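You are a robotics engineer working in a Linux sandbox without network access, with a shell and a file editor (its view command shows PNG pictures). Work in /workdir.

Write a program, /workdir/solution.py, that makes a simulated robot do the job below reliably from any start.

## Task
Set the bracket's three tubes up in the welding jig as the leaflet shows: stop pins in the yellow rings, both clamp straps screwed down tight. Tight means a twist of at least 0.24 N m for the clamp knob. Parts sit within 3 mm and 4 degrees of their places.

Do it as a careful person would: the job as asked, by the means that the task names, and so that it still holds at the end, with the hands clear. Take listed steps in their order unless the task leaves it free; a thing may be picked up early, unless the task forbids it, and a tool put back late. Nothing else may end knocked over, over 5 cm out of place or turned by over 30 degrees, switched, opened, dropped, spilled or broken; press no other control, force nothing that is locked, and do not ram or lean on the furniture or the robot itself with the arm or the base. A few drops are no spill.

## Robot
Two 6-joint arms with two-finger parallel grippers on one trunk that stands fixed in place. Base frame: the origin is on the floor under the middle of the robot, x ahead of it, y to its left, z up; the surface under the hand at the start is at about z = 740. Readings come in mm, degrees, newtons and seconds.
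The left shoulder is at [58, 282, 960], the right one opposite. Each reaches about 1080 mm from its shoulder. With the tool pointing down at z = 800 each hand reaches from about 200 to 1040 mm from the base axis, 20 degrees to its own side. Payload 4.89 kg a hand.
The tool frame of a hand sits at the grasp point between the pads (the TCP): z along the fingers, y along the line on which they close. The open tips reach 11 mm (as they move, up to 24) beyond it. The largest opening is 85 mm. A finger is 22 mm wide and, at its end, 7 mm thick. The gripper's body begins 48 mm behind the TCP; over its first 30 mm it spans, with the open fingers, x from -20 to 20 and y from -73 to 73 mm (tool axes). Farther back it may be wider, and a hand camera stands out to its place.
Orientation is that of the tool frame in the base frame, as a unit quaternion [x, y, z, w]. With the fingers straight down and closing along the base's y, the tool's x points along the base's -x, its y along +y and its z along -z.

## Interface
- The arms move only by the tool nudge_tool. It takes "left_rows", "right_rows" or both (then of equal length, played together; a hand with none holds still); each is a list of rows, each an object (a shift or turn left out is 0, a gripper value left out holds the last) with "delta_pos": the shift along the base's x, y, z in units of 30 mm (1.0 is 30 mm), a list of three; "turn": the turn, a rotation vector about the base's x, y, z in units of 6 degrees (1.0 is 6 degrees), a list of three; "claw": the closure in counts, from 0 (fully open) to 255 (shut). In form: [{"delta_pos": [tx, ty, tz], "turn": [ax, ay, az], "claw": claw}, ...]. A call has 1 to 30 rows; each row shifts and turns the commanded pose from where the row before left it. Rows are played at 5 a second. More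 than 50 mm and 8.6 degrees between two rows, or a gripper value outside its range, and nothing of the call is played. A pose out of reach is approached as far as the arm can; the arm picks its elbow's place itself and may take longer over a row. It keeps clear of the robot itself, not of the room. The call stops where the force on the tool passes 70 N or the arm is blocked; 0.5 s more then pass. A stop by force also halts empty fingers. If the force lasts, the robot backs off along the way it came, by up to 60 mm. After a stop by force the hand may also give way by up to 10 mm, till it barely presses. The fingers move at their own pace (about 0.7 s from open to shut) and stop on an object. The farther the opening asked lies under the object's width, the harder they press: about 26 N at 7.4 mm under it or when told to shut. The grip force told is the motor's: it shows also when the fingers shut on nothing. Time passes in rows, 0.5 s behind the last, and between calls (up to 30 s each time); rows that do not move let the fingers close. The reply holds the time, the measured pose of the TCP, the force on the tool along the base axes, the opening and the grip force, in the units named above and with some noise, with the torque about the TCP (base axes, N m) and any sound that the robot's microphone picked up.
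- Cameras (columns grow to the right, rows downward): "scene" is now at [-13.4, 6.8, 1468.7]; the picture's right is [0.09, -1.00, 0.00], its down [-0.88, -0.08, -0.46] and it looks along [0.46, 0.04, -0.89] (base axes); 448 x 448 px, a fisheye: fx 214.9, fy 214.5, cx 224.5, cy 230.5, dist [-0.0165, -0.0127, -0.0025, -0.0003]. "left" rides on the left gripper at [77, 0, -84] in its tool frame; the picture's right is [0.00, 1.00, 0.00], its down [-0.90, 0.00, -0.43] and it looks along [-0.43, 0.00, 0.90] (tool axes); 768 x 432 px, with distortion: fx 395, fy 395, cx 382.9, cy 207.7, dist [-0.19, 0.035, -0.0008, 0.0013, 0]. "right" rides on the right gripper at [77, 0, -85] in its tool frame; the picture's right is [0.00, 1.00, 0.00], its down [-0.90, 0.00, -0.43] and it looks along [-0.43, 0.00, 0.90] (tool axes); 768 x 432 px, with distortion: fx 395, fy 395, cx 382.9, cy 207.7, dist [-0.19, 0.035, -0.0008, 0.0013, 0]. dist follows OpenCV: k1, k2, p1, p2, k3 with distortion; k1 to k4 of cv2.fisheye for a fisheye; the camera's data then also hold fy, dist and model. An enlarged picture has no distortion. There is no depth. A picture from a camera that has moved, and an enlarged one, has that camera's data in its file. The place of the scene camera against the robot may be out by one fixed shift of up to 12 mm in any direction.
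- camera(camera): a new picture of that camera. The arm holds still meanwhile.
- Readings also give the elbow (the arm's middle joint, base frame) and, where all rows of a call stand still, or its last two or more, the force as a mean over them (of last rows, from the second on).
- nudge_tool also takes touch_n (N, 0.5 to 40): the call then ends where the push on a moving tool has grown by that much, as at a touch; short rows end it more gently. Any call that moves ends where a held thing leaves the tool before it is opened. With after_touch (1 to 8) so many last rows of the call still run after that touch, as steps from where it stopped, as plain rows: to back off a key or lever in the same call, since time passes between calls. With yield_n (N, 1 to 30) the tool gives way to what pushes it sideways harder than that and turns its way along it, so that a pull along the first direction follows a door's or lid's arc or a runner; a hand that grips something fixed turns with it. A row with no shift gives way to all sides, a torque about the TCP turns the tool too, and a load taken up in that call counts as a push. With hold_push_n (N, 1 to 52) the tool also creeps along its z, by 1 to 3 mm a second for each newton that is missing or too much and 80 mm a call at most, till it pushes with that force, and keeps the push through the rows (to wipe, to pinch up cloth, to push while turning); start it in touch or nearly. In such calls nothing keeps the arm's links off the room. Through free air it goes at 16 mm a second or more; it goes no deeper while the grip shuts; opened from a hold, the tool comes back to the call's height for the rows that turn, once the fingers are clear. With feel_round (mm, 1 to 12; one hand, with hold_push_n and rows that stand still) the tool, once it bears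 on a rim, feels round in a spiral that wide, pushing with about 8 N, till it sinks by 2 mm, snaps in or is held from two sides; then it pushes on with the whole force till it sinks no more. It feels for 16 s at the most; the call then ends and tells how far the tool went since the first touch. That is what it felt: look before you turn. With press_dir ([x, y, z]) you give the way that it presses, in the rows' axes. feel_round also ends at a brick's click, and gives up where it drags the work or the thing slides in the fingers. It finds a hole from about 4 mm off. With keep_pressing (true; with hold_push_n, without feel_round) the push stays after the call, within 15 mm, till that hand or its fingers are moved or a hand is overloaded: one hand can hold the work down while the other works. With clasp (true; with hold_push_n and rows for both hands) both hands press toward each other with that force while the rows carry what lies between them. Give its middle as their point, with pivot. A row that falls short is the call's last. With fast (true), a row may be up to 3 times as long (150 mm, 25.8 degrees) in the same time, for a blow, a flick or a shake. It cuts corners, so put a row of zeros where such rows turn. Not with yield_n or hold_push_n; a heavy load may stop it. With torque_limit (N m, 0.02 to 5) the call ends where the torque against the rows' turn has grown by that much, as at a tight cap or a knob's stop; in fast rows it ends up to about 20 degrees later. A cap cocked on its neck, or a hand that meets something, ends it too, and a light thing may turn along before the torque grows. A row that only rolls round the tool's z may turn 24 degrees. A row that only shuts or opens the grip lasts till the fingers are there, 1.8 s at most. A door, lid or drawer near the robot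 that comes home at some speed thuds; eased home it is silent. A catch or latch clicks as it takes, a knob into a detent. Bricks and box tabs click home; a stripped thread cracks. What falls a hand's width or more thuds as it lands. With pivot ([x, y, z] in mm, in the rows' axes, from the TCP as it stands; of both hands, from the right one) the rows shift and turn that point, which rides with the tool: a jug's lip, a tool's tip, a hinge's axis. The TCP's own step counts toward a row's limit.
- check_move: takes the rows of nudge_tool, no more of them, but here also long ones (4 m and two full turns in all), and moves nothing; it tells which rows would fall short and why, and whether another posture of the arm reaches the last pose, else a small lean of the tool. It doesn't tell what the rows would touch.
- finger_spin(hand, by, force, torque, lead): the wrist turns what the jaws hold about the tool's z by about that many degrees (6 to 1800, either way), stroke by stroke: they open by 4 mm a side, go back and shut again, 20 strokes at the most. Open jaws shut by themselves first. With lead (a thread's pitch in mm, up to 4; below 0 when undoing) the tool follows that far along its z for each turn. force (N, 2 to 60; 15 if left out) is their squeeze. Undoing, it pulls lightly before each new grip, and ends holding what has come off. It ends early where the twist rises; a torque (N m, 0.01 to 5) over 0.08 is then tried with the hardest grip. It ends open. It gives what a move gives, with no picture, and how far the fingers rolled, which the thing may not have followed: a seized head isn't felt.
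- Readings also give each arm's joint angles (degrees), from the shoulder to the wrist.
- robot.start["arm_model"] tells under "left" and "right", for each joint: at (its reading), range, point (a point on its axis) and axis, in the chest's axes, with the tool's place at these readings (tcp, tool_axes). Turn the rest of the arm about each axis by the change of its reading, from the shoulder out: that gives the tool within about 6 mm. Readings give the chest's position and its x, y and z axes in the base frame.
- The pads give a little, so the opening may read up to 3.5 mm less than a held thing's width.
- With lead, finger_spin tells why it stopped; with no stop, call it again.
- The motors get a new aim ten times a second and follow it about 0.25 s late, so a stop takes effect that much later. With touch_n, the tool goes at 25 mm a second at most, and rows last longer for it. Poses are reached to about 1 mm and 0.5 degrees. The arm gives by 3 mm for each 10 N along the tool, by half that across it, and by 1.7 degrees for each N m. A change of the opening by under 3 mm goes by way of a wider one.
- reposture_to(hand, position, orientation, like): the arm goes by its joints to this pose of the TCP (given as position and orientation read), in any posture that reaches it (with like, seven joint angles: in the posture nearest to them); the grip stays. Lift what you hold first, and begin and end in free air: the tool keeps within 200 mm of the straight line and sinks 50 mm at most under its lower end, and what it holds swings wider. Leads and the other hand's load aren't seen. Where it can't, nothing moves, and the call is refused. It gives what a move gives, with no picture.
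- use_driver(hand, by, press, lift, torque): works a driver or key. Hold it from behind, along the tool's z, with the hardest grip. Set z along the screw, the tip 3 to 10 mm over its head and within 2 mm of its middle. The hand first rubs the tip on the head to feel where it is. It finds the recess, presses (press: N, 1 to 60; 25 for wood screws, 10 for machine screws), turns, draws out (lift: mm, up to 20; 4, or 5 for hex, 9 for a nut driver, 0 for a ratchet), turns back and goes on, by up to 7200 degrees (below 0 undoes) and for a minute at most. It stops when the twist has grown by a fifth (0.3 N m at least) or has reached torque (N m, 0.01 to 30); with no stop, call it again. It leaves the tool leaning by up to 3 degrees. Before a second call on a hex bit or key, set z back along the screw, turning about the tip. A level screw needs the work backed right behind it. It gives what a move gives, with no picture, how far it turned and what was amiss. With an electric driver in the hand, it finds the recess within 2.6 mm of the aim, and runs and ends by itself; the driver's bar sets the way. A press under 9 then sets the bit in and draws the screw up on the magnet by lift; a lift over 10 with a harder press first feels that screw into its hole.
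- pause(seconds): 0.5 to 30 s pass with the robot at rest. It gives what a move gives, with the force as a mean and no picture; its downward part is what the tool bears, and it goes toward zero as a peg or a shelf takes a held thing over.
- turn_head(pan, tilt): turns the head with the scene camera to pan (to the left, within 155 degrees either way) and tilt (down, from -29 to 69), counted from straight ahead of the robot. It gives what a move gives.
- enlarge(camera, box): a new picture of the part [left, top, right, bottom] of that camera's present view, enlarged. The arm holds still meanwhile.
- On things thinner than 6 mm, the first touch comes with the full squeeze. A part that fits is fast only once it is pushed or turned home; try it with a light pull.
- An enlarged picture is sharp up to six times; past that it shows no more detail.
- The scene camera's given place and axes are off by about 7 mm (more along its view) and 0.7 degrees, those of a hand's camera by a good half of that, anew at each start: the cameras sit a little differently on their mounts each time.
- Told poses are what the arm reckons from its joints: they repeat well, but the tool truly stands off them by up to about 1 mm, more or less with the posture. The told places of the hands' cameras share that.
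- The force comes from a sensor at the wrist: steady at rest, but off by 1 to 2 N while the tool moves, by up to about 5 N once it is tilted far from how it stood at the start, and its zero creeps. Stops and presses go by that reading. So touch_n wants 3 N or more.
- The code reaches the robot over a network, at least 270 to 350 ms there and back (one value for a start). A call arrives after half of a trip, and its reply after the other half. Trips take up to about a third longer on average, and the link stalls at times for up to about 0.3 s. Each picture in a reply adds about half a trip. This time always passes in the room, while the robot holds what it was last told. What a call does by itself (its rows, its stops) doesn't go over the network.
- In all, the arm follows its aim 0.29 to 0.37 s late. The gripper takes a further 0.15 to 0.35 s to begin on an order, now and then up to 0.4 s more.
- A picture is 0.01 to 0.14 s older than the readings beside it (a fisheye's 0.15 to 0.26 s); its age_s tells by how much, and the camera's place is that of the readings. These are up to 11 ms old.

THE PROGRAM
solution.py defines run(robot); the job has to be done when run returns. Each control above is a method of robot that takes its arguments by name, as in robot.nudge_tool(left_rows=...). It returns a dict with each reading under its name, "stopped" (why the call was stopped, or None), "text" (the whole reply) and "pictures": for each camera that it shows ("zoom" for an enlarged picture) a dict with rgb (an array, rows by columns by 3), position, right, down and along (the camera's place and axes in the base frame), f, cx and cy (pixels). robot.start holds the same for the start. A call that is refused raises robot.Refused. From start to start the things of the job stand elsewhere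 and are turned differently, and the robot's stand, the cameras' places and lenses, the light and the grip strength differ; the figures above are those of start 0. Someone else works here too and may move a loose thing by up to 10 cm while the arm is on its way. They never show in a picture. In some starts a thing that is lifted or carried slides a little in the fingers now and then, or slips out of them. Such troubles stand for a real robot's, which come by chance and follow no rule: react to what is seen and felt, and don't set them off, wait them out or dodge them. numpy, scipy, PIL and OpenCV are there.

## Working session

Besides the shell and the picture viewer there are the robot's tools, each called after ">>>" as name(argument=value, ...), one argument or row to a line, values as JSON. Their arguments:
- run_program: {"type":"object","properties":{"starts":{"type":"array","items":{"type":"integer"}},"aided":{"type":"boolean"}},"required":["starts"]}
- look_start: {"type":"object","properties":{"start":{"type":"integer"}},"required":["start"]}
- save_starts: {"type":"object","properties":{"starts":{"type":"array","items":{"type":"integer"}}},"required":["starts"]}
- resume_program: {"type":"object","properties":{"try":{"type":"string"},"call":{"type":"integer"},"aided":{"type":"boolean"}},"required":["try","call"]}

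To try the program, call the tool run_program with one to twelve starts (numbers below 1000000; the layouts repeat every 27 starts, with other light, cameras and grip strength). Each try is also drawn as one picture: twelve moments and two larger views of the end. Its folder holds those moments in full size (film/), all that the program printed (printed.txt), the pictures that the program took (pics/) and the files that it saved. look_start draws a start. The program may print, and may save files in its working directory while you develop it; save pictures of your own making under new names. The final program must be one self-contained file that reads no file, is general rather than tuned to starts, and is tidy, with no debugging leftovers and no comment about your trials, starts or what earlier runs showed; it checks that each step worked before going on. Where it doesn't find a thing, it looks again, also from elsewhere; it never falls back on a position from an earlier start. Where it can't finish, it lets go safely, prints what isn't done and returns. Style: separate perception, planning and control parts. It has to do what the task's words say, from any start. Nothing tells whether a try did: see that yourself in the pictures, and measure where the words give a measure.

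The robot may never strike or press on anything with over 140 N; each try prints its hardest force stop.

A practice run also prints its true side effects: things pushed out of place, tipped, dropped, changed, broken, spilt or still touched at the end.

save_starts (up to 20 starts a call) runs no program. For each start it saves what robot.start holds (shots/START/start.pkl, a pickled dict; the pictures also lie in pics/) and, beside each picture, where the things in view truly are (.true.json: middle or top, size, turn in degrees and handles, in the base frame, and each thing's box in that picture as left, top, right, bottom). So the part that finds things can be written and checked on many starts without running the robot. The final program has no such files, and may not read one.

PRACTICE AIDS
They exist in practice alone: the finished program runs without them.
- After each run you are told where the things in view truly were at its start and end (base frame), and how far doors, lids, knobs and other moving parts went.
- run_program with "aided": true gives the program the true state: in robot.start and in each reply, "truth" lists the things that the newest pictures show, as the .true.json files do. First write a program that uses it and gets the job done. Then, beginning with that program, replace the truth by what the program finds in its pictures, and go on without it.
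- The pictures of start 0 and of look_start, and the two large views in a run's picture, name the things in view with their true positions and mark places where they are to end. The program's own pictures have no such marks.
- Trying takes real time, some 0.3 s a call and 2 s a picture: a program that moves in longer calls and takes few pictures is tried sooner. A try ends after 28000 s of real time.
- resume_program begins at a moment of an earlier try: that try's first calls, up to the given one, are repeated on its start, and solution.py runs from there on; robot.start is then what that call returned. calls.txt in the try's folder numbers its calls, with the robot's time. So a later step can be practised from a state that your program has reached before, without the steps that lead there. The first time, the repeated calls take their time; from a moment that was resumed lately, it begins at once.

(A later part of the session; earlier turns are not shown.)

```bash
cd /workdir && ls -R . | head -80 && cat src/a_geometry.py
```

```text
.:
dev
pics
runs
shots
solution.py
src
start0

./dev:
ba.py
base.py
col.py
d1.py
exp1.py
exp2.py
exp3.py
exp_base.py
exp_help.py
geo.py
grip.py
jigs.pkl
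jigs.py
m1.png
m2.png
models0.py
mont.py
reach.py
t1.png
t2.png
tile.py
tk.py
tri.py
truths.py
x0.npy

./pics:

./runs:
002_start1
004_start0
005_start0
006_start0
007_start0
008_start1
008_start11
009_start1
010_start1
011_start1
012_start1
013_start1
014_start0
014_start10
014_start14
014_start24
014_start4
014_start6

./runs/002_start1:
pics

./runs/002_start1/pics:
000_left.json
000_left.png
000_right.json
000_right.png
000_scene.json
000_scene.png

./runs/004_start0:
a1.pkl
a2.pkl
a3.pkl
b1.pkl
b2.pkl
b3.pkl
calls.txt
film
film.png
"""Sets a bracket's three tubes up in the welding jig, in the order of the jig's leaflet.

Parts of this file: geometry and models, perception, planning, control, and the job itself.
Lengths are in mm and angles in degrees; a pose is a 4 x 4 matrix in the robot's base frame.
"""
from dataclasses import dataclass, field
from functools import lru_cache
from itertools import permutations, product

import cv2
import numpy as np
from scipy.ndimage import map_coordinates
from scipy.optimize import least_squares
from scipy.spatial.transform import Rotation

# ======================================================================================
# Geometry
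# ======================================================================================

UP = np.array([0.0, 0.0, 1.0])


def frame(position=(0, 0, 0), axes=None):
    pose = np.eye(4)
    pose[:3, 3] = position
    if axes is not None:
        pose[:3, :3] = axes
    return pose


def shift(x, y, z):
    return frame((x, y, z))


def turn(axis, degrees):
    """A turn about the "x", "y" or "z" axis."""
    i, j = {"x": (1, 2), "y": (2, 0), "z": (0, 1)}[axis]
    cos, sin = np.cos(np.radians(degrees)), np.sin(np.radians(degrees))
    pose = np.eye(4)
    pose[i, i], pose[i, j], pose[j, i], pose[j, j] = cos, -sin, sin, cos
    return pose


def twist(six):
    """The pose given by a shift and a rotation vector."""
    return frame(six[:3], cv2.Rodrigues(np.radians(np.asarray(six[3:6], float)))[0])


def inverse(pose):
    return frame(-pose[:3, :3].T @ pose[:3, 3], pose[:3, :3].T)


def apply(pose, points):
    return np.asarray(points, float) @ pose[:3, :3].T + pose[:3, 3]


def moved(pose, by):
    return frame(by) @ pose


def difference(start, end):
    """The shift and the rotation vector, in base axes, that lead from one pose to another."""
    rotation = Rotation.from_matrix(end[:3, :3] @ start[:3, :3].T)
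    return end[:3, 3] - start[:3, 3], rotation.as_rotvec(degrees=True)


def between(start, end, share):
    offset, rotation = difference(start, end)
    return frame(start[:3, 3] + share * offset, twist([0, 0, 0, *(share * rotation)])[:3, :3] @ start[:3, :3])


def norm(vector):
    return float(np.linalg.norm(vector))


def wrapped(degrees, period=360.0):
    return (degrees + period / 2) % period - period / 2


def heading(vector):
    return float(np.degrees(np.arctan2(vector[1], vector[0])))


def angle_between(a, b):
    return float(np.degrees(np.arccos(np.clip(np.dot(a, b) / (norm(a) * norm(b)), -1, 1))))


def circle(radius, z, count=24):
    angles = np.linspace(0, 2 * np.pi, count, endpoint=False)
    return np.column_stack([radius * np.cos(angles), radius * np.sin(angles), np.full(count, float(z))])


def corners(xs, ys, zs):
    return np.array(list(product(xs, ys, zs)), float)


FINGERS_DOWN = turn("y", 180)


class Kinematics:
    """A six-joint arm with an offset wrist, measured from the robot's own arm model.

    A posture is (azimuth of the arm's plane, the tool's distance along that plane, its height,
    the wrist's pitch, side tilt and roll).
    """

    def __init__(self, model, chest):
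        points, axes = np.array(model["point"]), np.array(model["axis"])
        normal = axes[1]

        def in_plane(vector):
            return norm(vector - normal * (vector @ normal))

        self.shoulder = points[0] + chest
        self.span = in_plane(points[3] - points[1]) + in_plane(points[4] - points[3])
        self.side_offset = (points[5] - points[0]) @ normal
        self.wrist_link = abs((points[6] - points[5]) @ axes[5])
        self.hand_length = abs((points[5] - np.array(model["tcp"])) @ axes[6])
        self.roll_limit = min(np.abs(model["range"][6]))

    def postures(self, poses):
        poses = np.asarray(poses)
        tool = poses[..., :3, 3] - self.shoulder
        wrist = tool - self.hand_length * poses[..., :3, 2]
        radius = np.maximum(np.hypot(wrist[..., 0], wrist[..., 1]), abs(self.side_offset))
        azimuth = np.arctan2(wrist[..., 1], wrist[..., 0]) - np.arcsin(self.side_offset / radius)
        cos, sin = np.cos(azimuth)[..., None], np.sin(azimuth)[..., None]
        axes = poses[..., :3, :3] @ FINGERS_DOWN[:3, :3]
        along = cos * axes[..., 0, :] + sin * axes[..., 1, :]
        across = cos * axes[..., 1, :] - sin * axes[..., 0, :]
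        return np.stack([np.degrees(azimuth),
                         tool[..., 0] * cos[..., 0] + tool[..., 1] * sin[..., 0],
                         poses[..., 2, 3],
                         np.degrees(np.arctan2(along[..., 2], axes[..., 2, 2])),
                         np.degrees(np.arcsin(np.clip(-across[..., 2], -1, 1))),
                         np.degrees(np.arctan2(across[..., 0], across[..., 1]))], -1)

    def pose(self, posture):
        azimuth, distance, height, pitch, tilt, roll = posture
        wrist = turn("y", pitch) @ turn("x", tilt) @ turn("z", roll) @ FINGERS_DOWN
        place = shift(distance, self.side_offset + self.hand_length * wrist[1, 2], height - self.shoulder[2])
        return frame(self.shoulder) @ turn("z", azimuth) @ place @ wrist

    def spare_reach(self, postures):
        """How much farther out the tool could be in each posture."""
        postures = np.asarray(postures)
        pitch, tilt = np.radians(postures[..., 3]), np.radians(postures[..., 4])
        hand = self.hand_length * np.cos(tilt)
        out = postures[..., 1] + hand * np.sin(pitch) - self.wrist_link * np.cos(pitch)
        up = postures[..., 2] - self.shoulder[2] + hand * np.cos(pitch) + self.wrist_link * np.sin(pitch)
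        return np.sqrt(np.maximum(self.span ** 2 - up ** 2, 0)) - out

    def reaches(self, poses, spare=4.0, spare_roll=4.0):
        postures = self.postures(poses)
        return ((self.spare_reach(postures) >= spare) & (postures[..., 1] > 380)
                & (np.abs(postures[..., 5]) <= self.roll_limit - spare_roll) & (np.abs(postures[..., 4]) < 65))
```

```bash
cd /workdir && cat src/c_view.py && cat dev/models0.py && cat dev/exp_base.py && cat dev/tile.py
```

```text
# ======================================================================================
# Perception: pictures, the jig, and where the cameras truly sit
# ======================================================================================


class View:
    """A hand camera's picture, with the camera's place corrected by its mounting error."""

    def __init__(self, picture, mount=np.eye(4), tool=None, opening=85.0):
        self.rgb = picture["rgb"]
        u, _, vt = np.linalg.svd(np.column_stack([picture["right"], picture["down"], picture["along"]]))
        self.told = frame(picture["position"], u @ vt)
        self.pose = self.told @ mount
        self.focal = float(picture["f"])
        self.centre = np.array([picture["cx"], picture["cy"]], float) - 0.5
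        self.distortion = np.array(picture.get("dist", np.zeros(5)), float)
        self.size = np.array(self.rgb.shape[1::-1])
        self.tool, self.opening = tool, opening

    @property
    def eye(self):
        return self.pose[:3, 3]

    def project(self, points, pose=None):
        pose = self.pose if pose is None else pose
        local = (np.asarray(points, float) - pose[:3, 3]) @ pose[:3, :3]
        depth = np.maximum(local[..., 2], 1.0)
        x, y = local[..., 0] / depth, local[..., 1] / depth
        k1, k2, p1, p2, k3 = self.distortion
        r2 = np.minimum(x * x + y * y, 4.0)
        gain = 1 + r2 * (k1 + r2 * (k2 + r2 * k3))
        return self.centre + self.focal * np.stack([x * gain + 2 * p1 * x * y + p2 * (r2 + 2 * x * x),
                                                    y * gain + p1 * (r2 + 2 * y * y) + 2 * p2 * x * y], -1)

    def inside(self, pixels, border=1.0):
        return np.all((pixels >= border) & (pixels <= self.size - 1 - border), axis=-1)

    def rays(self, pixels):
        plain = (np.asarray(pixels, float).reshape(-1, 1, 2) - self.centre) / self.focal
        plain = cv2.undistortPointsIter(plain, np.eye(3), self.distortion, None, None, (3, 25, 1e-7)).reshape(-1, 2)
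        rays = np.column_stack([plain, np.ones(len(plain))]) @ self.pose[:3, :3].T
        return rays / np.linalg.norm(rays, axis=1, keepdims=True)

    def on_level(self, pixels, z):
        rays = self.rays(pixels)
        return self.eye + rays * ((z - self.eye[2]) / np.minimum(rays[:, 2], -1e-3))[:, None]

    def sample(self, image, pixels):
        """The image's values at the pixels; 0 outside it."""
        return map_coordinates(image, [pixels[..., 1], pixels[..., 0]], order=1, cval=0.0)

    def plan_view(self, image, origin, xs, ys):
        """The image as it lies on the x-y plane of the frame `origin`: rows along x, columns along y."""
        grid = np.stack([*np.meshgrid(xs, ys, indexing="ij"), np.zeros((len(xs), len(ys)))], -1)
        pixels = self.project(apply(origin, grid)).astype(np.float32)
        return cv2.remap(image, pixels[..., 0], pixels[..., 1], cv2.INTER_LINEAR)

    def brightness(self):
        return np.log(cv2.GaussianBlur(self.rgb.astype(np.float32).mean(2), (0, 0), 0.7) + 15)


def hole_evidence(view, origin, xs, ys):
    """A plan view that is high on dark spots the size of the jig's holes."""
    step = xs[1] - xs[0]
    plan = view.plan_view(view.brightness(), origin, xs, ys)
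    spots = cv2.GaussianBlur(plan, (0, 0), 11 / step) - cv2.GaussianBlur(plan, (0, 0), 3.5 / step)
    valid = cv2.erode((plan > 2).astype(np.uint8), np.ones((int(24 / step),) * 2, np.uint8))
    return cv2.GaussianBlur(np.clip(spots, -0.1, 0.3) * valid, (0, 0), 4 / step)


def match_holes(view, origin, reach, yaws):
    """The jig's pose near `origin` (within `reach` in x and y) that best explains the dark spots."""
    step, half = 2.0, 100
    xs, ys = (np.arange(-r - half * step, r + half * step + 1, step) for r in reach)
    evidence = hole_evidence(view, origin, xs, ys)
    rgb = view.rgb.astype(np.float32) + 15
    yellow = view.plan_view(np.clip(np.log(rgb[..., 1] / rgb[..., 2]) - 0.6, 0, 0.3), origin, xs, ys)
    yellow = cv2.GaussianBlur(yellow, (0, 0), 14 / step)
    rows, columns = len(xs) - 2 * half, len(ys) - 2 * half
    best = (-np.inf, None)
    for yaw in yaws:
        score = np.zeros((rows, columns), np.float32)
        for image, places, weight in ((evidence, HOLES, 1.0), (yellow, RINGS, 4.0)):
            for i, j, _ in np.round(apply(turn("z", yaw), places) / step).astype(int) + half:
                score += weight * image[i:i + rows, j:j + columns]
        i, j = np.unravel_index(score.argmax(), score.shape)
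        if score[i, j] > best[0]:
            best = (score[i, j], origin @ shift(xs[i + half], ys[j + half], 0) @ turn("z", yaw))
    return best[1]


def measure_holes(view, jig, slack=4.0):
    """The jig's holes that show clearly, as their places in the jig and their pixels."""
    image = view.brightness()
    angles = np.linspace(0, 2 * np.pi, 40, endpoint=False)
    spokes = np.column_stack([np.cos(angles), np.sin(angles), np.zeros(40)])
    design = spokes + UP
    places, pixels = [], []
    for hole in HOLES:
        ringed = any(np.array_equal(hole, ring) for ring in RINGS)
        radius, sign = (RING_RADIUS, -1) if ringed else (HOLE_RADIUS, 1)
        centre = hole.copy()
        for span in (slack, 2.0, 1.5):
            radii = np.arange(radius - span - 0.5, radius + span + 0.5, 0.1)
            at = view.project(apply(jig, centre + spokes[:, None] * radii[:, None]))
            if not view.inside(at).all():
                break
            profile = view.sample(image, at)
            rise = sign * (profile[:, 10:] - profile[:, :-10])
            found = radii[rise.argmax(1) + 5]
            weights = np.ones(40)
            for _ in range(8):
                fit = np.linalg.lstsq(design * weights[:, None], found * weights, rcond=None)[0]
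                errors = found - design @ fit
                weights = 1 / np.hypot(1, errors / 0.25)
            centre[:2] += fit[:2]
        else:
            if (np.abs(errors) < 0.55).mean() > 0.8 and abs(fit[2] - radius) < 0.9 and np.median(rise.max(1)) > 0.04:
                places.append(hole)
                pixels.append(view.project(apply(jig, centre)))
    return np.array(places).reshape(-1, 3), np.array(pixels).reshape(-1, 2)


@dataclass
class Sighting:
    """The jig's holes as one picture shows them."""
    view: View
    places: np.ndarray
    pixels: np.ndarray

    @classmethod
    def of(cls, view, jig, reach=(16, 16), yaws=(-1, 0, 1)):
        return cls(view, *measure_holes(view, match_holes(view, jig, reach, yaws)))

    def errors(self, jig, camera=None):
        return (self.view.project(apply(jig, self.places), camera) - self.pixels).ravel() * 395 / self.view.focal


def calibrate(sightings, jig):
    """The camera's mounting error and the jig's pose that agree with sightings from several sides."""
    def poses(x):
        return twist(x[:6]), jig @ twist([*x[6:9], 0, 0, x[9]])

    def residuals(x):
        mount, pose = poses(x)
        arm_errors = x[10:].reshape(-1, 6)
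        seen = [s.errors(pose, s.view.told @ twist(error) @ mount) / 0.3 for s, error in zip(sightings, arm_errors)]
        return np.concatenate([*seen, x[:3] / 6, x[3:6] / 0.8, (arm_errors / ([0.5] * 3 + [0.06] * 3)).ravel()])

    start = least_squares(lambda x: residuals(np.r_[x, np.zeros(6 * len(sightings))]), np.zeros(10)).x
    fit = least_squares(residuals, np.r_[start, np.zeros(6 * len(sightings))], loss="soft_l1", f_scale=2.0)
    return poses(fit.x)


def jig_from_here(view, jig):
    """The jig's pose as this one picture has it, which takes out the arm's local error."""
    sighting = Sighting(view, *measure_holes(view, jig, 3.0))
    if len(sighting.places) < 3:
        return jig

    def pose(x):
        return frame(x[:3]) @ jig @ turn("z", x[3])

    fit = least_squares(lambda x: np.r_[sighting.errors(pose(x)) / 0.3, x / [1.0, 1.0, 0.5, 0.1]],
                        np.zeros(4), loss="soft_l1")
    return pose(fit.x)

RINGS = np.array([[100.0, -75, 0], [-50, 125, 0], [0, 25, 0]])
COVERED = [(-100, 25), (-100, 75), (0, -125), (50, -125), (50, 125), (100, 125), (100, 75)]
HOLES = np.array([(x, y, 0.0) for x in range(-100, 101, 50) for y in range(-125, 126, 50) if (x, y) not in COVERED])
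HOLE_RADIUS, RING_RADIUS = 7.9, 16.5
import pickle,time
np.set_printoptions(suppress=True,linewidth=200,precision=2)
CAM=frame([77,0,-85],np.column_stack([[0,1,0],[-0.9018,0,-0.4323],[-0.4323,0,0.9018]]))
class H:
    def __init__(s,robot,name,st):
        s.r=robot; s.n=name; s.st=st; s.mount=np.eye(4)
        d=robot.start if 'arm_model' in robot.start else pickle.load(open('/workdir/shots/0/start.pkl','rb'))
        s.k=Kinematics(d['arm_model'][name],np.array(d['chest position']))
    def g(s,k): return s.st['last'][s.n+'_'+k]
    @property
    def T(s): return frame(s.g('position'),Rotation.from_quat(s.g('orientation')).as_matrix())
    def rep(s,tag=''):
        print(tag,'t',s.st['last']['clock'],'p',s.g('position'),'rot',difference(FINGERS_DOWN,s.T)[1],'F',s.g('wrist_force'),'M',s.g('torque'),'w',s.g('gripper_width'),s.g('finger_force'),[l[:(60 if "force on the tool changed" in l else 400)] for l in s.st['last']['text'].split('\n') if not l.startswith(('left_','right_','chest','head','clock','right joints','left joints'))] or '')
    def rows(s,rows,**kw):
        while rows:
            s.st['last']=s.r.nudge_tool(**{s.n+'_rows':rows[:30]},**kw); rows=rows[30:]
            if s.st['last']['stopped']: break
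    def path(s,P,claw=None,hold=1,step=40,**kw):
        rows=[]; T=s.T
        for Q in P:
            d,w=difference(T,Q); n=int(max(1,np.ceil(norm(d)/step),np.ceil(norm(w)/8)))
            rows+=[{'delta_pos':list(d/n/30),'turn':list(w/n/6)} for _ in range(n)]; T=Q
        rows+=[{} for _ in range(hold)]
        if claw is not None: rows=[dict(r,claw=int(claw)) for r in rows]
        s.rows(rows,**kw)
    def go(s,T,**kw): s.path([T],**kw)
    def travel(s,T,z=0,**kw):
        a=s.k.postures(s.T); b=s.k.postures(T); z=max(z,a[2],b[2]); a2=a.copy(); b2=b.copy(); a2[2]=b2[2]=z; P=[]
        for u,v in((a,a2),(a2,b2),(b2,b)):
            n=int(np.ceil(max(norm(s.k.pose(u)[:3,3]-s.k.pose(v)[:3,3])/40,np.abs(u-v)[[0,3,4,5]].sum()/7.5)))
            for i in range(1,n+1):
                q=u+(v-u)*i/n; q[1]-=max(0,3-s.k.spare_reach(q)); P.append(s.k.pose(q))
        s.path(P+[T],**kw)
    def pic(s,name=None,box=None):
        p=s.r.camera(camera=s.n)['pictures'][s.n] if box is None else s.r.enlarge(camera=s.n,box=[int(b) for b in box])['pictures']['zoom']
        p=dict(p,tool=s.T,opening=s.g('gripper_width'),mount=s.mount,truth=s.st['last'].get('truth'))
        if name: pickle.dump(p,open(name+'.pkl','wb'))
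        return View(p,s.mount)
    def aim(s,X,R,dist,up=0):
        C=R@CAM; d=(C@turn('x',up))[:3,2]; T=moved(R,np.array(X)-d*dist-C[:3,3])
        return T
def ori(yaw,tilt=0): return turn('z',yaw)@turn('y',-tilt)@FINGERS_DOWN
def claw(w): return int(np.clip(round((85.3-w)*255/85.3),0,255))
def calib(h,jig,tag):
    sg=1 if h.n=='left' else -1; S=[]
    az=heading(jig[:3,3]-h.k.shoulder)
    for i,(yaw,tilt,dist,up) in enumerate([(0,0,400,6),(90,-5,300,8),(-90,-5,300,8),(0,25,250,6),(-175*sg*0.85,-35,330,8)]):
        T=h.aim(jig[:3,3],ori(az+yaw,tilt),dist,up)
        q=h.k.postures(T); sp=h.k.spare_reach(q); q[1]-=max(0,15-sp); T=h.k.pose(q)
        h.travel(T); v=h.pic(f'{tag}{i}'); S.append(Sighting.of(v,jig)); print(i,q,round(sp),len(S[-1].places))
    h.mount,j=calibrate(S,jig)
    print(h.n,'mount',h.mount[:3,3],difference(np.eye(4),h.mount)[1],'jig',j[:3,3],heading(j[:3,0]))
    for s in S:
        s.view.pose=s.view.told@h.mount; jj=jig_from_here(s.view,j); print('   local',jj[:3,3]-j[:3,3],np.std(s.errors(jj)))
    return j
import sys,pickle,cv2,numpy as np
# tile.py out ncols [-r] [-s scale] files...
a=sys.argv[1:]; out=a.pop(0); nc=int(a.pop(0)); rot=False; sc=1; g=1
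while a[0].startswith('-'):
    o=a.pop(0)
    if o=='-r': rot=True
    if o=='-s': sc=float(a.pop(0))
    if o=='-g': g=float(a.pop(0))
ims=[]
for f in a:
    im=pickle.load(open(f,'rb'))['rgb'][:,:,::-1] if f.endswith('pkl') else cv2.imread(f)
    if rot: im=im[::-1,::-1]
    im=np.ascontiguousarray(im)
    if g!=1: im=(255*(im/255.)**g).astype(np.uint8)
    if sc!=1: im=cv2.resize(im,None,fx=sc,fy=sc,interpolation=cv2.INTER_AREA if sc<1 else cv2.INTER_CUBIC)
    cv2.putText(im,f.split('/')[-1][:-4],(5,15),0,0.5,(0,255,255),1)
    ims.append(im)
H=max(i.shape[0] for i in ims); W=max(i.shape[1] for i in ims)
nr=-(-len(ims)//nc); T=np.zeros((H*nr,W*nc,3),np.uint8)
for k,i in enumerate(ims): T[k//nc*H:k//nc*H+i.shape[0],k%nc*W:k%nc*W+i.shape[1]]=i
cv2.imwrite(out,T)
```

```bash
cd /workdir && cat dev/truths.py && python dev/truths.py | head -150; cat dev/exp3.py
```

```text
import json,glob,pickle
for s in range(27):
    th={}
    for c in ['scene','right','left']:
        for t in json.load(open(f'shots/{s}/pics/000_{c}.true.json'))['things']:
            th[(t['name'],tuple(t['centre']))]=t
    print(s, ' | '.join(f"{k[0].split()[-1] if 'tube' not in k[0] else k[0].split()[0]} {int(t['centre'][0])},{int(t['centre'][1])},{int(t['centre'][2])} y{int(t['yaw'])}"+(f" T{t['tilt']}" if t['tilt'] else '') for k,t in th.items()))
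    if s==0: print({k[0]:t['size'] for k,t in th.items()})
    sz={k[0]:tuple(t['size']) for k,t in th.items()}
    if s==0: s0=sz
    elif sz!=s0: print('   sizes',sz)
0 long 818,164,752 y160 | short 1004,315,752 y9 | brace 885,388,752 y172 | pin 1026,-366,764 y26 | pin 825,-236,752 y20 T90 | pin 764,-228,764 y-41 | strap 808,-284,758 y-3 | strap 768,-383,744 y-20 | knob 692,-284,752 y17 | knob 688,-113,752 y-60
{'long leg tube': [250.0, 25.0, 25.0], 'short leg tube': [175.0, 25.0, 25.0], 'mitred brace': [149.0, 25.0, 25.0], 'stop pin': [25.0, 25.0, 49.0], 'clamp strap': [100.0, 25.0, 8.0], 'clamp knob': [36.0, 34.0, 24.0]}
1 long 721,145,752 y-5 | short 939,241,752 y115 | brace 770,368,752 y-166 | pin 850,-249,764 y18 | pin 952,-203,764 y-112 | pin 1020,-452,764 y-172 | strap 757,-278,758 y-9 | strap 764,-338,758 y0 | knob 669,-89,752 y-129 | knob 645,-341,752 y98
2 long 745,228,752 y171 | short 836,324,752 y24 | brace 743,468,752 y30 | pin 1004,-224,764 y132 | pin 637,-282,764 y36 | pin 810,-375,764 y40 | strap 758,-235,758 y0 | strap 760,-294,758 y-10 | knob 654,-362,752 y3 | knob 638,-88,752 y100
3 long 741,256,752 y-14 | short 864,423,752 y6 | brace 710,351,752 y4 | pin 850,-339,764 y-75 | pin 1054,-368,764 y134 | pin 676,-192,764 y-95 | strap 767,-191,744 y-4 | strap 757,-295,758 y-7 | knob 761,-439,752 y70 | knob 621,-114,752 y-9
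4 long 744,211,752 y173 | short 788,328,752 y167 | brace 659,-9,752 y-78 | pin 849,-264,764 y-13 | pin 634,-157,764 y117 | pin 932,-497,764 y-120 | strap 753,-291,758 y1 | strap 697,-374,751 y-20 T36 | knob 694,-223,752 y-84 | knob 809,-468,752 y69
5 long 789,269,752 y9 | short 878,454,752 y-172 | brace 829,349,752 y-2 | pin 1093,-279,764 y89 | pin 1004,-180,764 y101 | pin 816,-338,764 y151 | strap 723,-140,744 y9 | strap 763,-289,744 y3 | knob 672,-197,752 y169 | knob 658,-276,752 y39
6 long 782,267,752 y-165 | short 765,508,752 y-164 | brace 744,377,752 y-21 | pin 863,-152,752 y177 T90 | pin 663,-37,764 y49 | pin 1014,-119,764 y-178 | strap 716,-140,744 y7 | strap 697,-266,754 y1 T11 | knob 845,-293,752 y-60 | knob 760,-345,752 y25
7 long 868,153,752 y-18 | short 881,281,752 y-24 | brace 672,225,752 y118 | pin 967,-117,764 y-19 | pin 846,-304,764 y130 | pin 747,-412,764 y-46 | strap 668,-249,744 y8 | strap 764,-362,758 y1 | knob 703,-511,752 y137 | knob 637,-474,752 y140
8 long 819,319,752 y-166 | short 1017,505,752 y160 | brace 759,414,752 y-164 | pin 829,-279,764 y-72 | pin 807,-347,764 y-18 | pin 892,-276,764 y53 | strap 812,-124,758 y-3 | strap 808,-195,758 y0 | knob 714,-169,752 y-114 | knob 837,-72,752 y-101
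9 long 833,258,752 y-10 | short 907,486,752 y-125 | brace 795,349,752 y178 | pin 659,-274,764 y106 | pin 951,-406,764 y-54 | pin 777,-386,764 y-173 | strap 765,-139,744 y-8 | strap 812,-287,744 y-2 | knob 918,-144,752 y-56 | knob 702,-352,752 y-34
10 long 835,158,752 y171 | short 918,375,752 y-36 | brace 836,234,752 y-5 | pin 873,-386,764 y70 | pin 737,-445,764 y-154 | pin 672,-284,764 y161 | strap 758,-285,758 y0 | strap 762,-378,752 y0 T44 | knob 654,-486,752 y-116 | knob 767,-237,752 y171
11 long 935,336,752 y-4 | short 942,562,752 y140 | brace 904,430,752 y-163 | pin 883,-290,764 y69 | pin 744,-57,764 y156 | pin 948,-174,764 y142 | strap 862,-93,744 y1 | strap 856,-214,758 y7 | knob 760,-209,752 y79 | knob 978,-87,752 y-21
12 long 753,330,752 y4 | short 764,515,752 y-36 | brace 810,383,752 y2 | pin 679,-269,764 y-142 | pin 836,-94,752 y-176 T90 | pin 706,-348,764 y139 | strap 758,-135,758 y0 | strap 753,-196,758 y5 | knob 793,-278,752 y-166 | knob 655,-88,752 y48
13 long 822,262,752 y173 | short 896,486,752 y152 | brace 819,388,752 y-5 | pin 859,-335,764 y45 | pin 888,-263,764 y-83 | pin 1094,-167,764 y-17 | strap 809,-170,758 y-4 | strap 808,-262,758 y1 | knob 768,-408,752 y-100 | knob 905,-163,752 y46
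14 long 862,262,752 y-3 | short 729,471,752 y-122 | brace 912,340,752 y162 | pin 687,-32,752 y86 T90 | pin 714,-214,764 y34 | pin 919,-143,764 y-176 | strap 808,-185,758 y0 | strap 845,-290,744 y-22 | knob 861,-383,752 y-45 | knob 794,-386,752 y-9
15 long 872,281,752 y7 | short 782,479,752 y12 | brace 771,360,752 y-13 | pin 806,-133,764 y176 | pin 879,-342,764 y154 | pin 901,-173,764 y73 | strap 803,-177,758 y4 | strap 741,-252,753 y-26 T10 | knob 1048,-316,752 y-124 | knob 821,-394,752 y99
16 long 818,309,752 y-171 | short 978,478,752 y-91 | brace 829,422,752 y1 | pin 982,19,764 y16 | pin 714,-289,764 y-117 | pin 644,-166,764 y56 | strap 703,-91,744 y-10 | strap 758,-195,758 y0 | knob 612,-57,752 y-123 | knob 845,-104,752 y91
17 long 815,217,752 y-13 | short 733,382,752 y-24 | brace 834,301,752 y-1 | pin 635,34,764 y149 | pin 982,-81,764 y173 | pin 975,-308,764 y-155 | strap 709,-185,744 y-19 | strap 754,-296,758 y3 | knob 655,-298,752 y140 | knob 821,-407,752 y22
18 long 854,147,752 y-20 | short 972,381,752 y-149 | brace 791,251,752 y17 | pin 735,-422,764 y89 | pin 632,-216,764 y-111 | pin 838,-265,764 y-179 | strap 753,-244,744 y-4 | strap 758,-352,758 y-4 | knob 658,-400,752 y-165 | knob 808,-510,752 y93
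19 long 860,202,752 y-14 | short 842,411,752 y40 | brace 898,276,752 y-177 | pin 813,-368,764 y-116 | pin 641,-230,764 y180 | pin 739,-351,764 y156 | strap 752,-218,758 y4 | strap 758,-292,758 y8 | knob 862,-200,752 y47 | knob 869,-481,752 y-125
20 long 815,467,752 y-167 | short 839,354,752 y-7 | brace 806,217,752 y13 | pin 642,-69,752 y-89 T90 | pin 824,-359,764 y62 | pin 991,-134,764 y122 | strap 759,-244,758 y-4 | strap 756,-290,758 y2 | knob 1082,-347,752 y113 | knob 641,-152,752 y-132
21 long 745,224,752 y-176 | short 981,417,752 y-21 | brace 744,328,752 y-17 | pin 983,-280,764 y-85 | pin 771,-183,764 y149 | pin 844,-229,764 y123 | strap 754,-238,758 y-9 | strap 693,-308,753 y-25 T10 | knob 1038,-277,752 y140 | knob 757,-382,752 y-115
22 long 760,242,752 y-171 | short 875,511,752 y-94 | brace 870,326,752 y-10 | pin 848,-298,764 y169 | pin 703,-416,764 y2 | pin 955,-14,764 y-20 | strap 804,-144,744 y-6 | strap 744,-291,744 y-12 | knob 639,-36,752 y-19 | knob 979,-227,752 y146
23 long 932,204,752 y-7 | short 951,345,752 y-24 | brace 789,325,752 y-72 | pin 897,-398,764 y65 | pin 776,-510,764 y15 | pin 1040,-115,764 y77 | strap 750,-284,754 y12 T11 | strap 807,-348,758 y-8 | knob 980,-488,752 y166 | knob 904,-327,752 y178
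24 long 885,184,752 y179 | short 810,342,752 y-13 | brace 765,260,752 y13 | pin 724,-271,764 y-7 | pin 807,-428,764 y122 | pin 986,-227,764 y-118 | strap 808,-289,758 y-2 | strap 743,-378,751 y-6 T39 | knob 747,-463,752 y98 | knob 1114,-299,752 y-40
25 long 876,215,752 y164 | short 944,396,752 y176 | brace 770,323,752 y-179 | pin 741,-369,764 y-59 | pin 929,-421,764 y147 | pin 901,-222,764 y-167 | strap 766,-201,751 y21 T39 | strap 804,-309,758 y0 | knob 863,-376,752 y-113 | knob 796,-475,752 y68
26 long 776,262,752 y14 | short 879,447,752 y-32 | brace 869,349,752 y-9 | pin 834,-413,764 y-57 | pin 702,-150,764 y-47 | pin 1051,-333,764 y63 | strap 809,-178,758 y9 | strap 812,-259,758 y7 | knob 770,-324,752 y84 | knob 986,-118,752 y12
def run(robot):
    st={'last':robot.start}; L=H(robot,'left',st); R=H(robot,'right',st)
    T0=robot.start['truth']; info={}
    L.travel(moved(ori(0),[560,480,1100]))
    R.travel(moved(ori(10),[680,-60,1120])); v=R.pic('s0')
    jig=match_holes(v,shift(850,20,756),(160,200),range(-20,21,2))
    for h,sg in ((R,-1),(L,1)):
        j=calib(h,jig,h.n[0]+'c'); info[h.n]=(h.mount,j)
        for i,(x,y,z,t) in enumerate([(-150,290,1130,0),(-10,400,1040,5)]):
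            T=moved(ori(0,t),[j[0,3]+x,j[1,3]+sg*y,z]); q=h.k.postures(T); q[1]-=max(0,15-h.k.spare_reach(q)); h.travel(h.k.pose(q)); h.pic(f'{h.n[0]}w{i}')
        seen=[t for t in st['last']['truth'] if 'leaf' not in t['name'] and (('tube' in t['name'] or 'brace' in t['name'])==(sg==1))]
        for i,t in enumerate(seen):
            if 'pin' in t['name'] and not t['tilt'] and i%2: continue
            yaw=wrapped(t['yaw'],180) if t['size'][0]>50 else 10
            for tilt in range(0,50,5):
                T=frame(t['centre'])@ori(yaw,tilt)@shift(0,0,-20-70)
                if h.k.reaches(T): break
            else: continue
            if abs(T[1,3]-j[1,3])<330 and T[0,3]>j[0,3]+100 and sg==-1 and t['centre'][1]>j[1,3]-300: T=moved(T,[-30,0,30])
            h.travel(T,z=900,claw=claw(45)); h.pic(f'{h.n[0]}h{i}')
        h.travel(moved(ori(0),[560,sg*480,1100]),claw=0)
    pickle.dump(info,open('info.pkl','wb'))
```

```bash
cd /workdir && ls runs/014_start4 runs/014_start6 runs/009_start1; python dev/tile.py dev/t1.png 2 runs/014_start4/{s0,rw0,rw1,lw0,lw1,rc0}.pkl
```

```text
runs/009_start1:
all.pkl
all2.pkl
all2z.pkl
allz.pkl
brace_h.pkl
brace_r.pkl
calls.txt
film
film.png
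long_h.pkl
long_r.pkl
pics
pinA_h.pkl
pinA_r.pkl
pinB_h.pkl
pinB_r.pkl
pinC_h.pkl
pinC_r.pkl
printed.txt
short_h.pkl
short_r.pkl
solution.py
strap0_h.pkl
strap0_r.pkl
strap90_h.pkl
strap90_r.pkl

runs/014_start4:
calls.txt
film
film.png
info.pkl
lc0.pkl
lc1.pkl
lc2.pkl
lc3.pkl
lc4.pkl
lh0.pkl
lh1.pkl
lh2.pkl
lw0.pkl
lw1.pkl
pics
printed.txt
rc0.pkl
rc1.pkl
rc2.pkl
rc3.pkl
rc4.pkl
rh0.pkl
rh2.pkl
rh3.pkl
rh4.pkl
rh5.pkl
rh6.pkl
rw0.pkl
rw1.pkl
s0.pkl
solution.py

runs/014_start6:
calls.txt
film
film.png
info.pkl
lc0.pkl
lc1.pkl
lc2.pkl
lc3.pkl
lc4.pkl
lh0.pkl
lh1.pkl
lh2.pkl
lw0.pkl
lw1.pkl
pics
printed.txt
rc0.pkl
rc1.pkl
rc2.pkl
rc3.pkl
rc4.pkl
rh0.pkl
rh2.pkl
rh3.pkl
rh4.pkl
rh5.pkl
rh6.pkl
rw0.pkl
rw1.pkl
s0.pkl
solution.py
```

View /workdir/dev/t1.png

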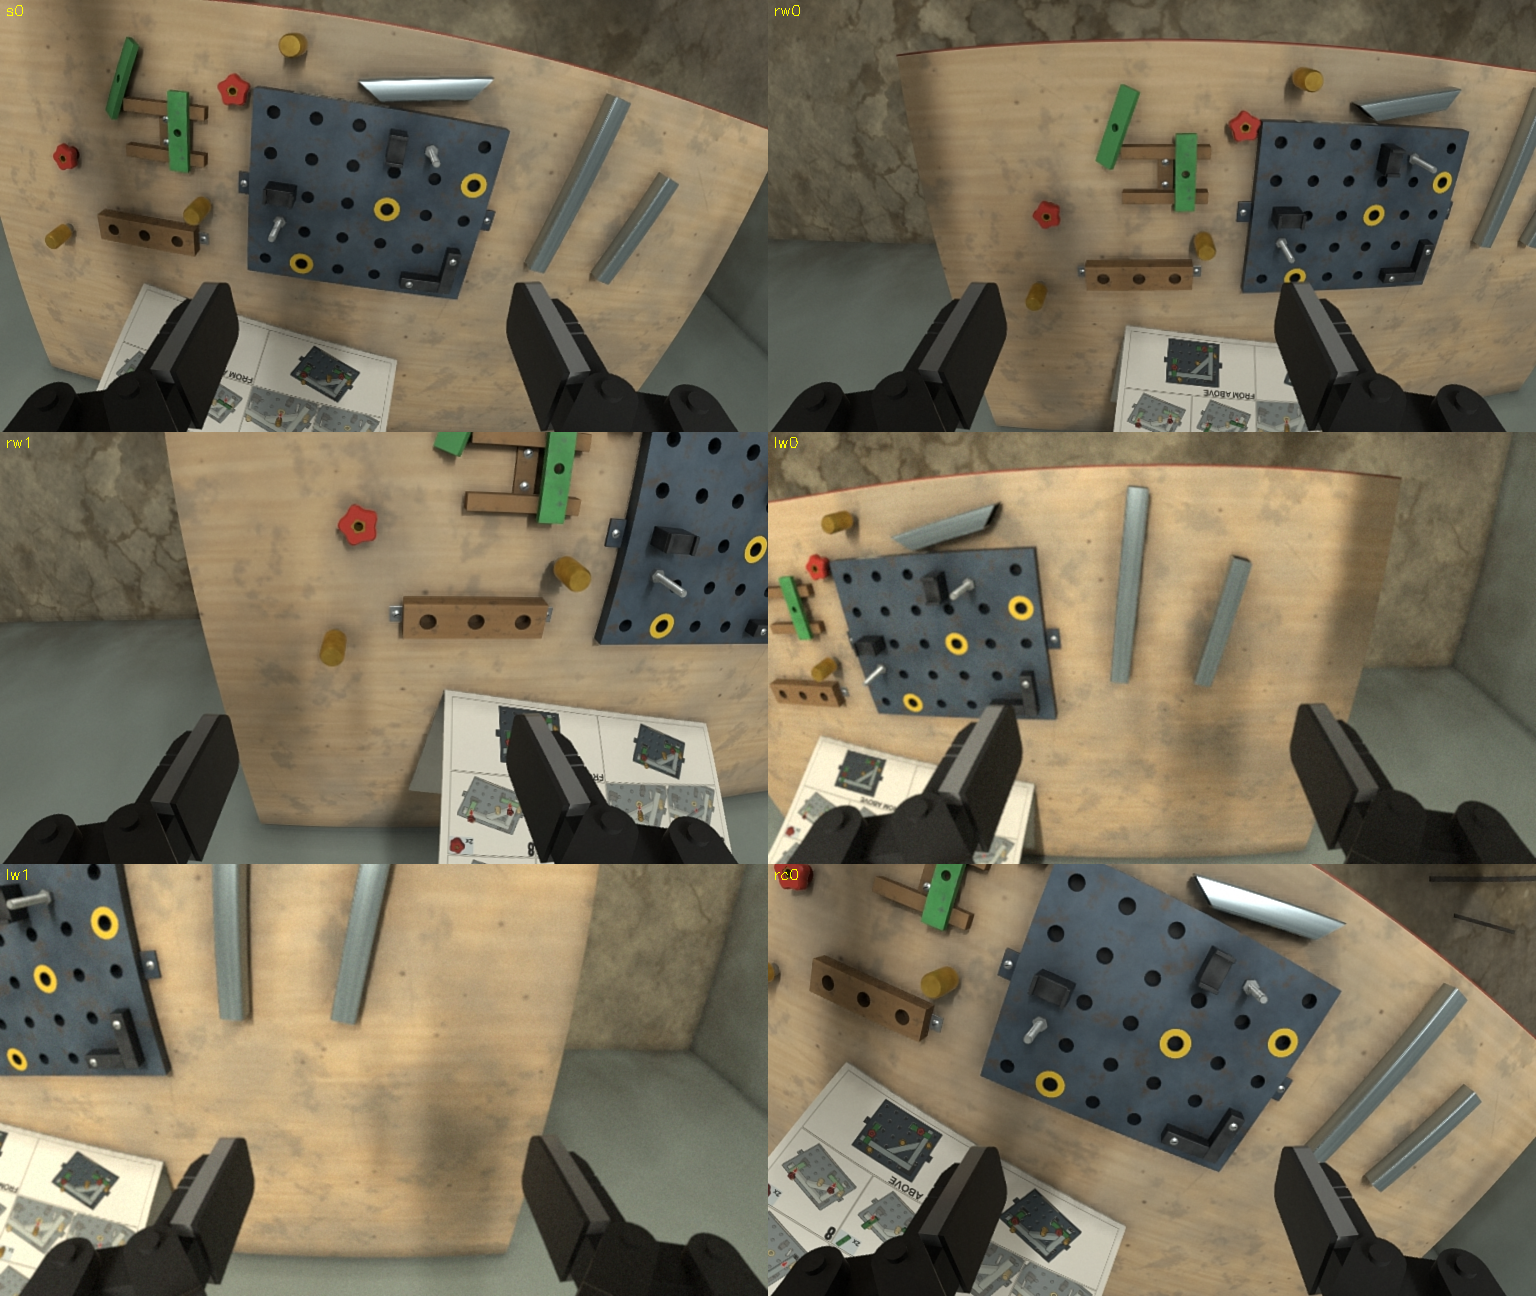

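```bash
cd /workdir && python dev/tile.py dev/t1.png 3 -s 0.66 runs/014_start4/{rh0,rh2,rh3,rh4,rh5,rh6,lh0,lh1,lh2}.pkl runs/014_start6/{rh0,rh2,rh3,rh4,lh0,lh2}.pkl; python dev/tile.py dev/t2.png 3 -s 0.66 runs/009_start1/{pinA_h,long_h,short_h,brace_h,strap0_h,pinC_h,all,allz,all2}.pkl runs/010_start1/{k_h,k_hz,k_in}.pkl; ls runs/014_start*/ | head -0; for s in 0 10 14 24; do ls runs/014_start$s | grep h[0-9] | tr '\n' ' '; echo; done
```

```text
lh0.pkl lh1.pkl lh2.pkl rh0.pkl rh1.pkl rh2.pkl rh3.pkl rh4.pkl rh5.pkl rh6.pkl 
lh0.pkl lh1.pkl lh2.pkl rh0.pkl rh2.pkl rh3.pkl rh4.pkl rh5.pkl rh6.pkl 
lh0.pkl lh1.pkl lh2.pkl rh0.pkl rh2.pkl rh3.pkl rh4.pkl rh5.pkl rh6.pkl 
lh0.pkl lh1.pkl lh2.pkl rh0.pkl rh2.pkl rh3.pkl rh4.pkl rh5.pkl rh6.pkl 
```

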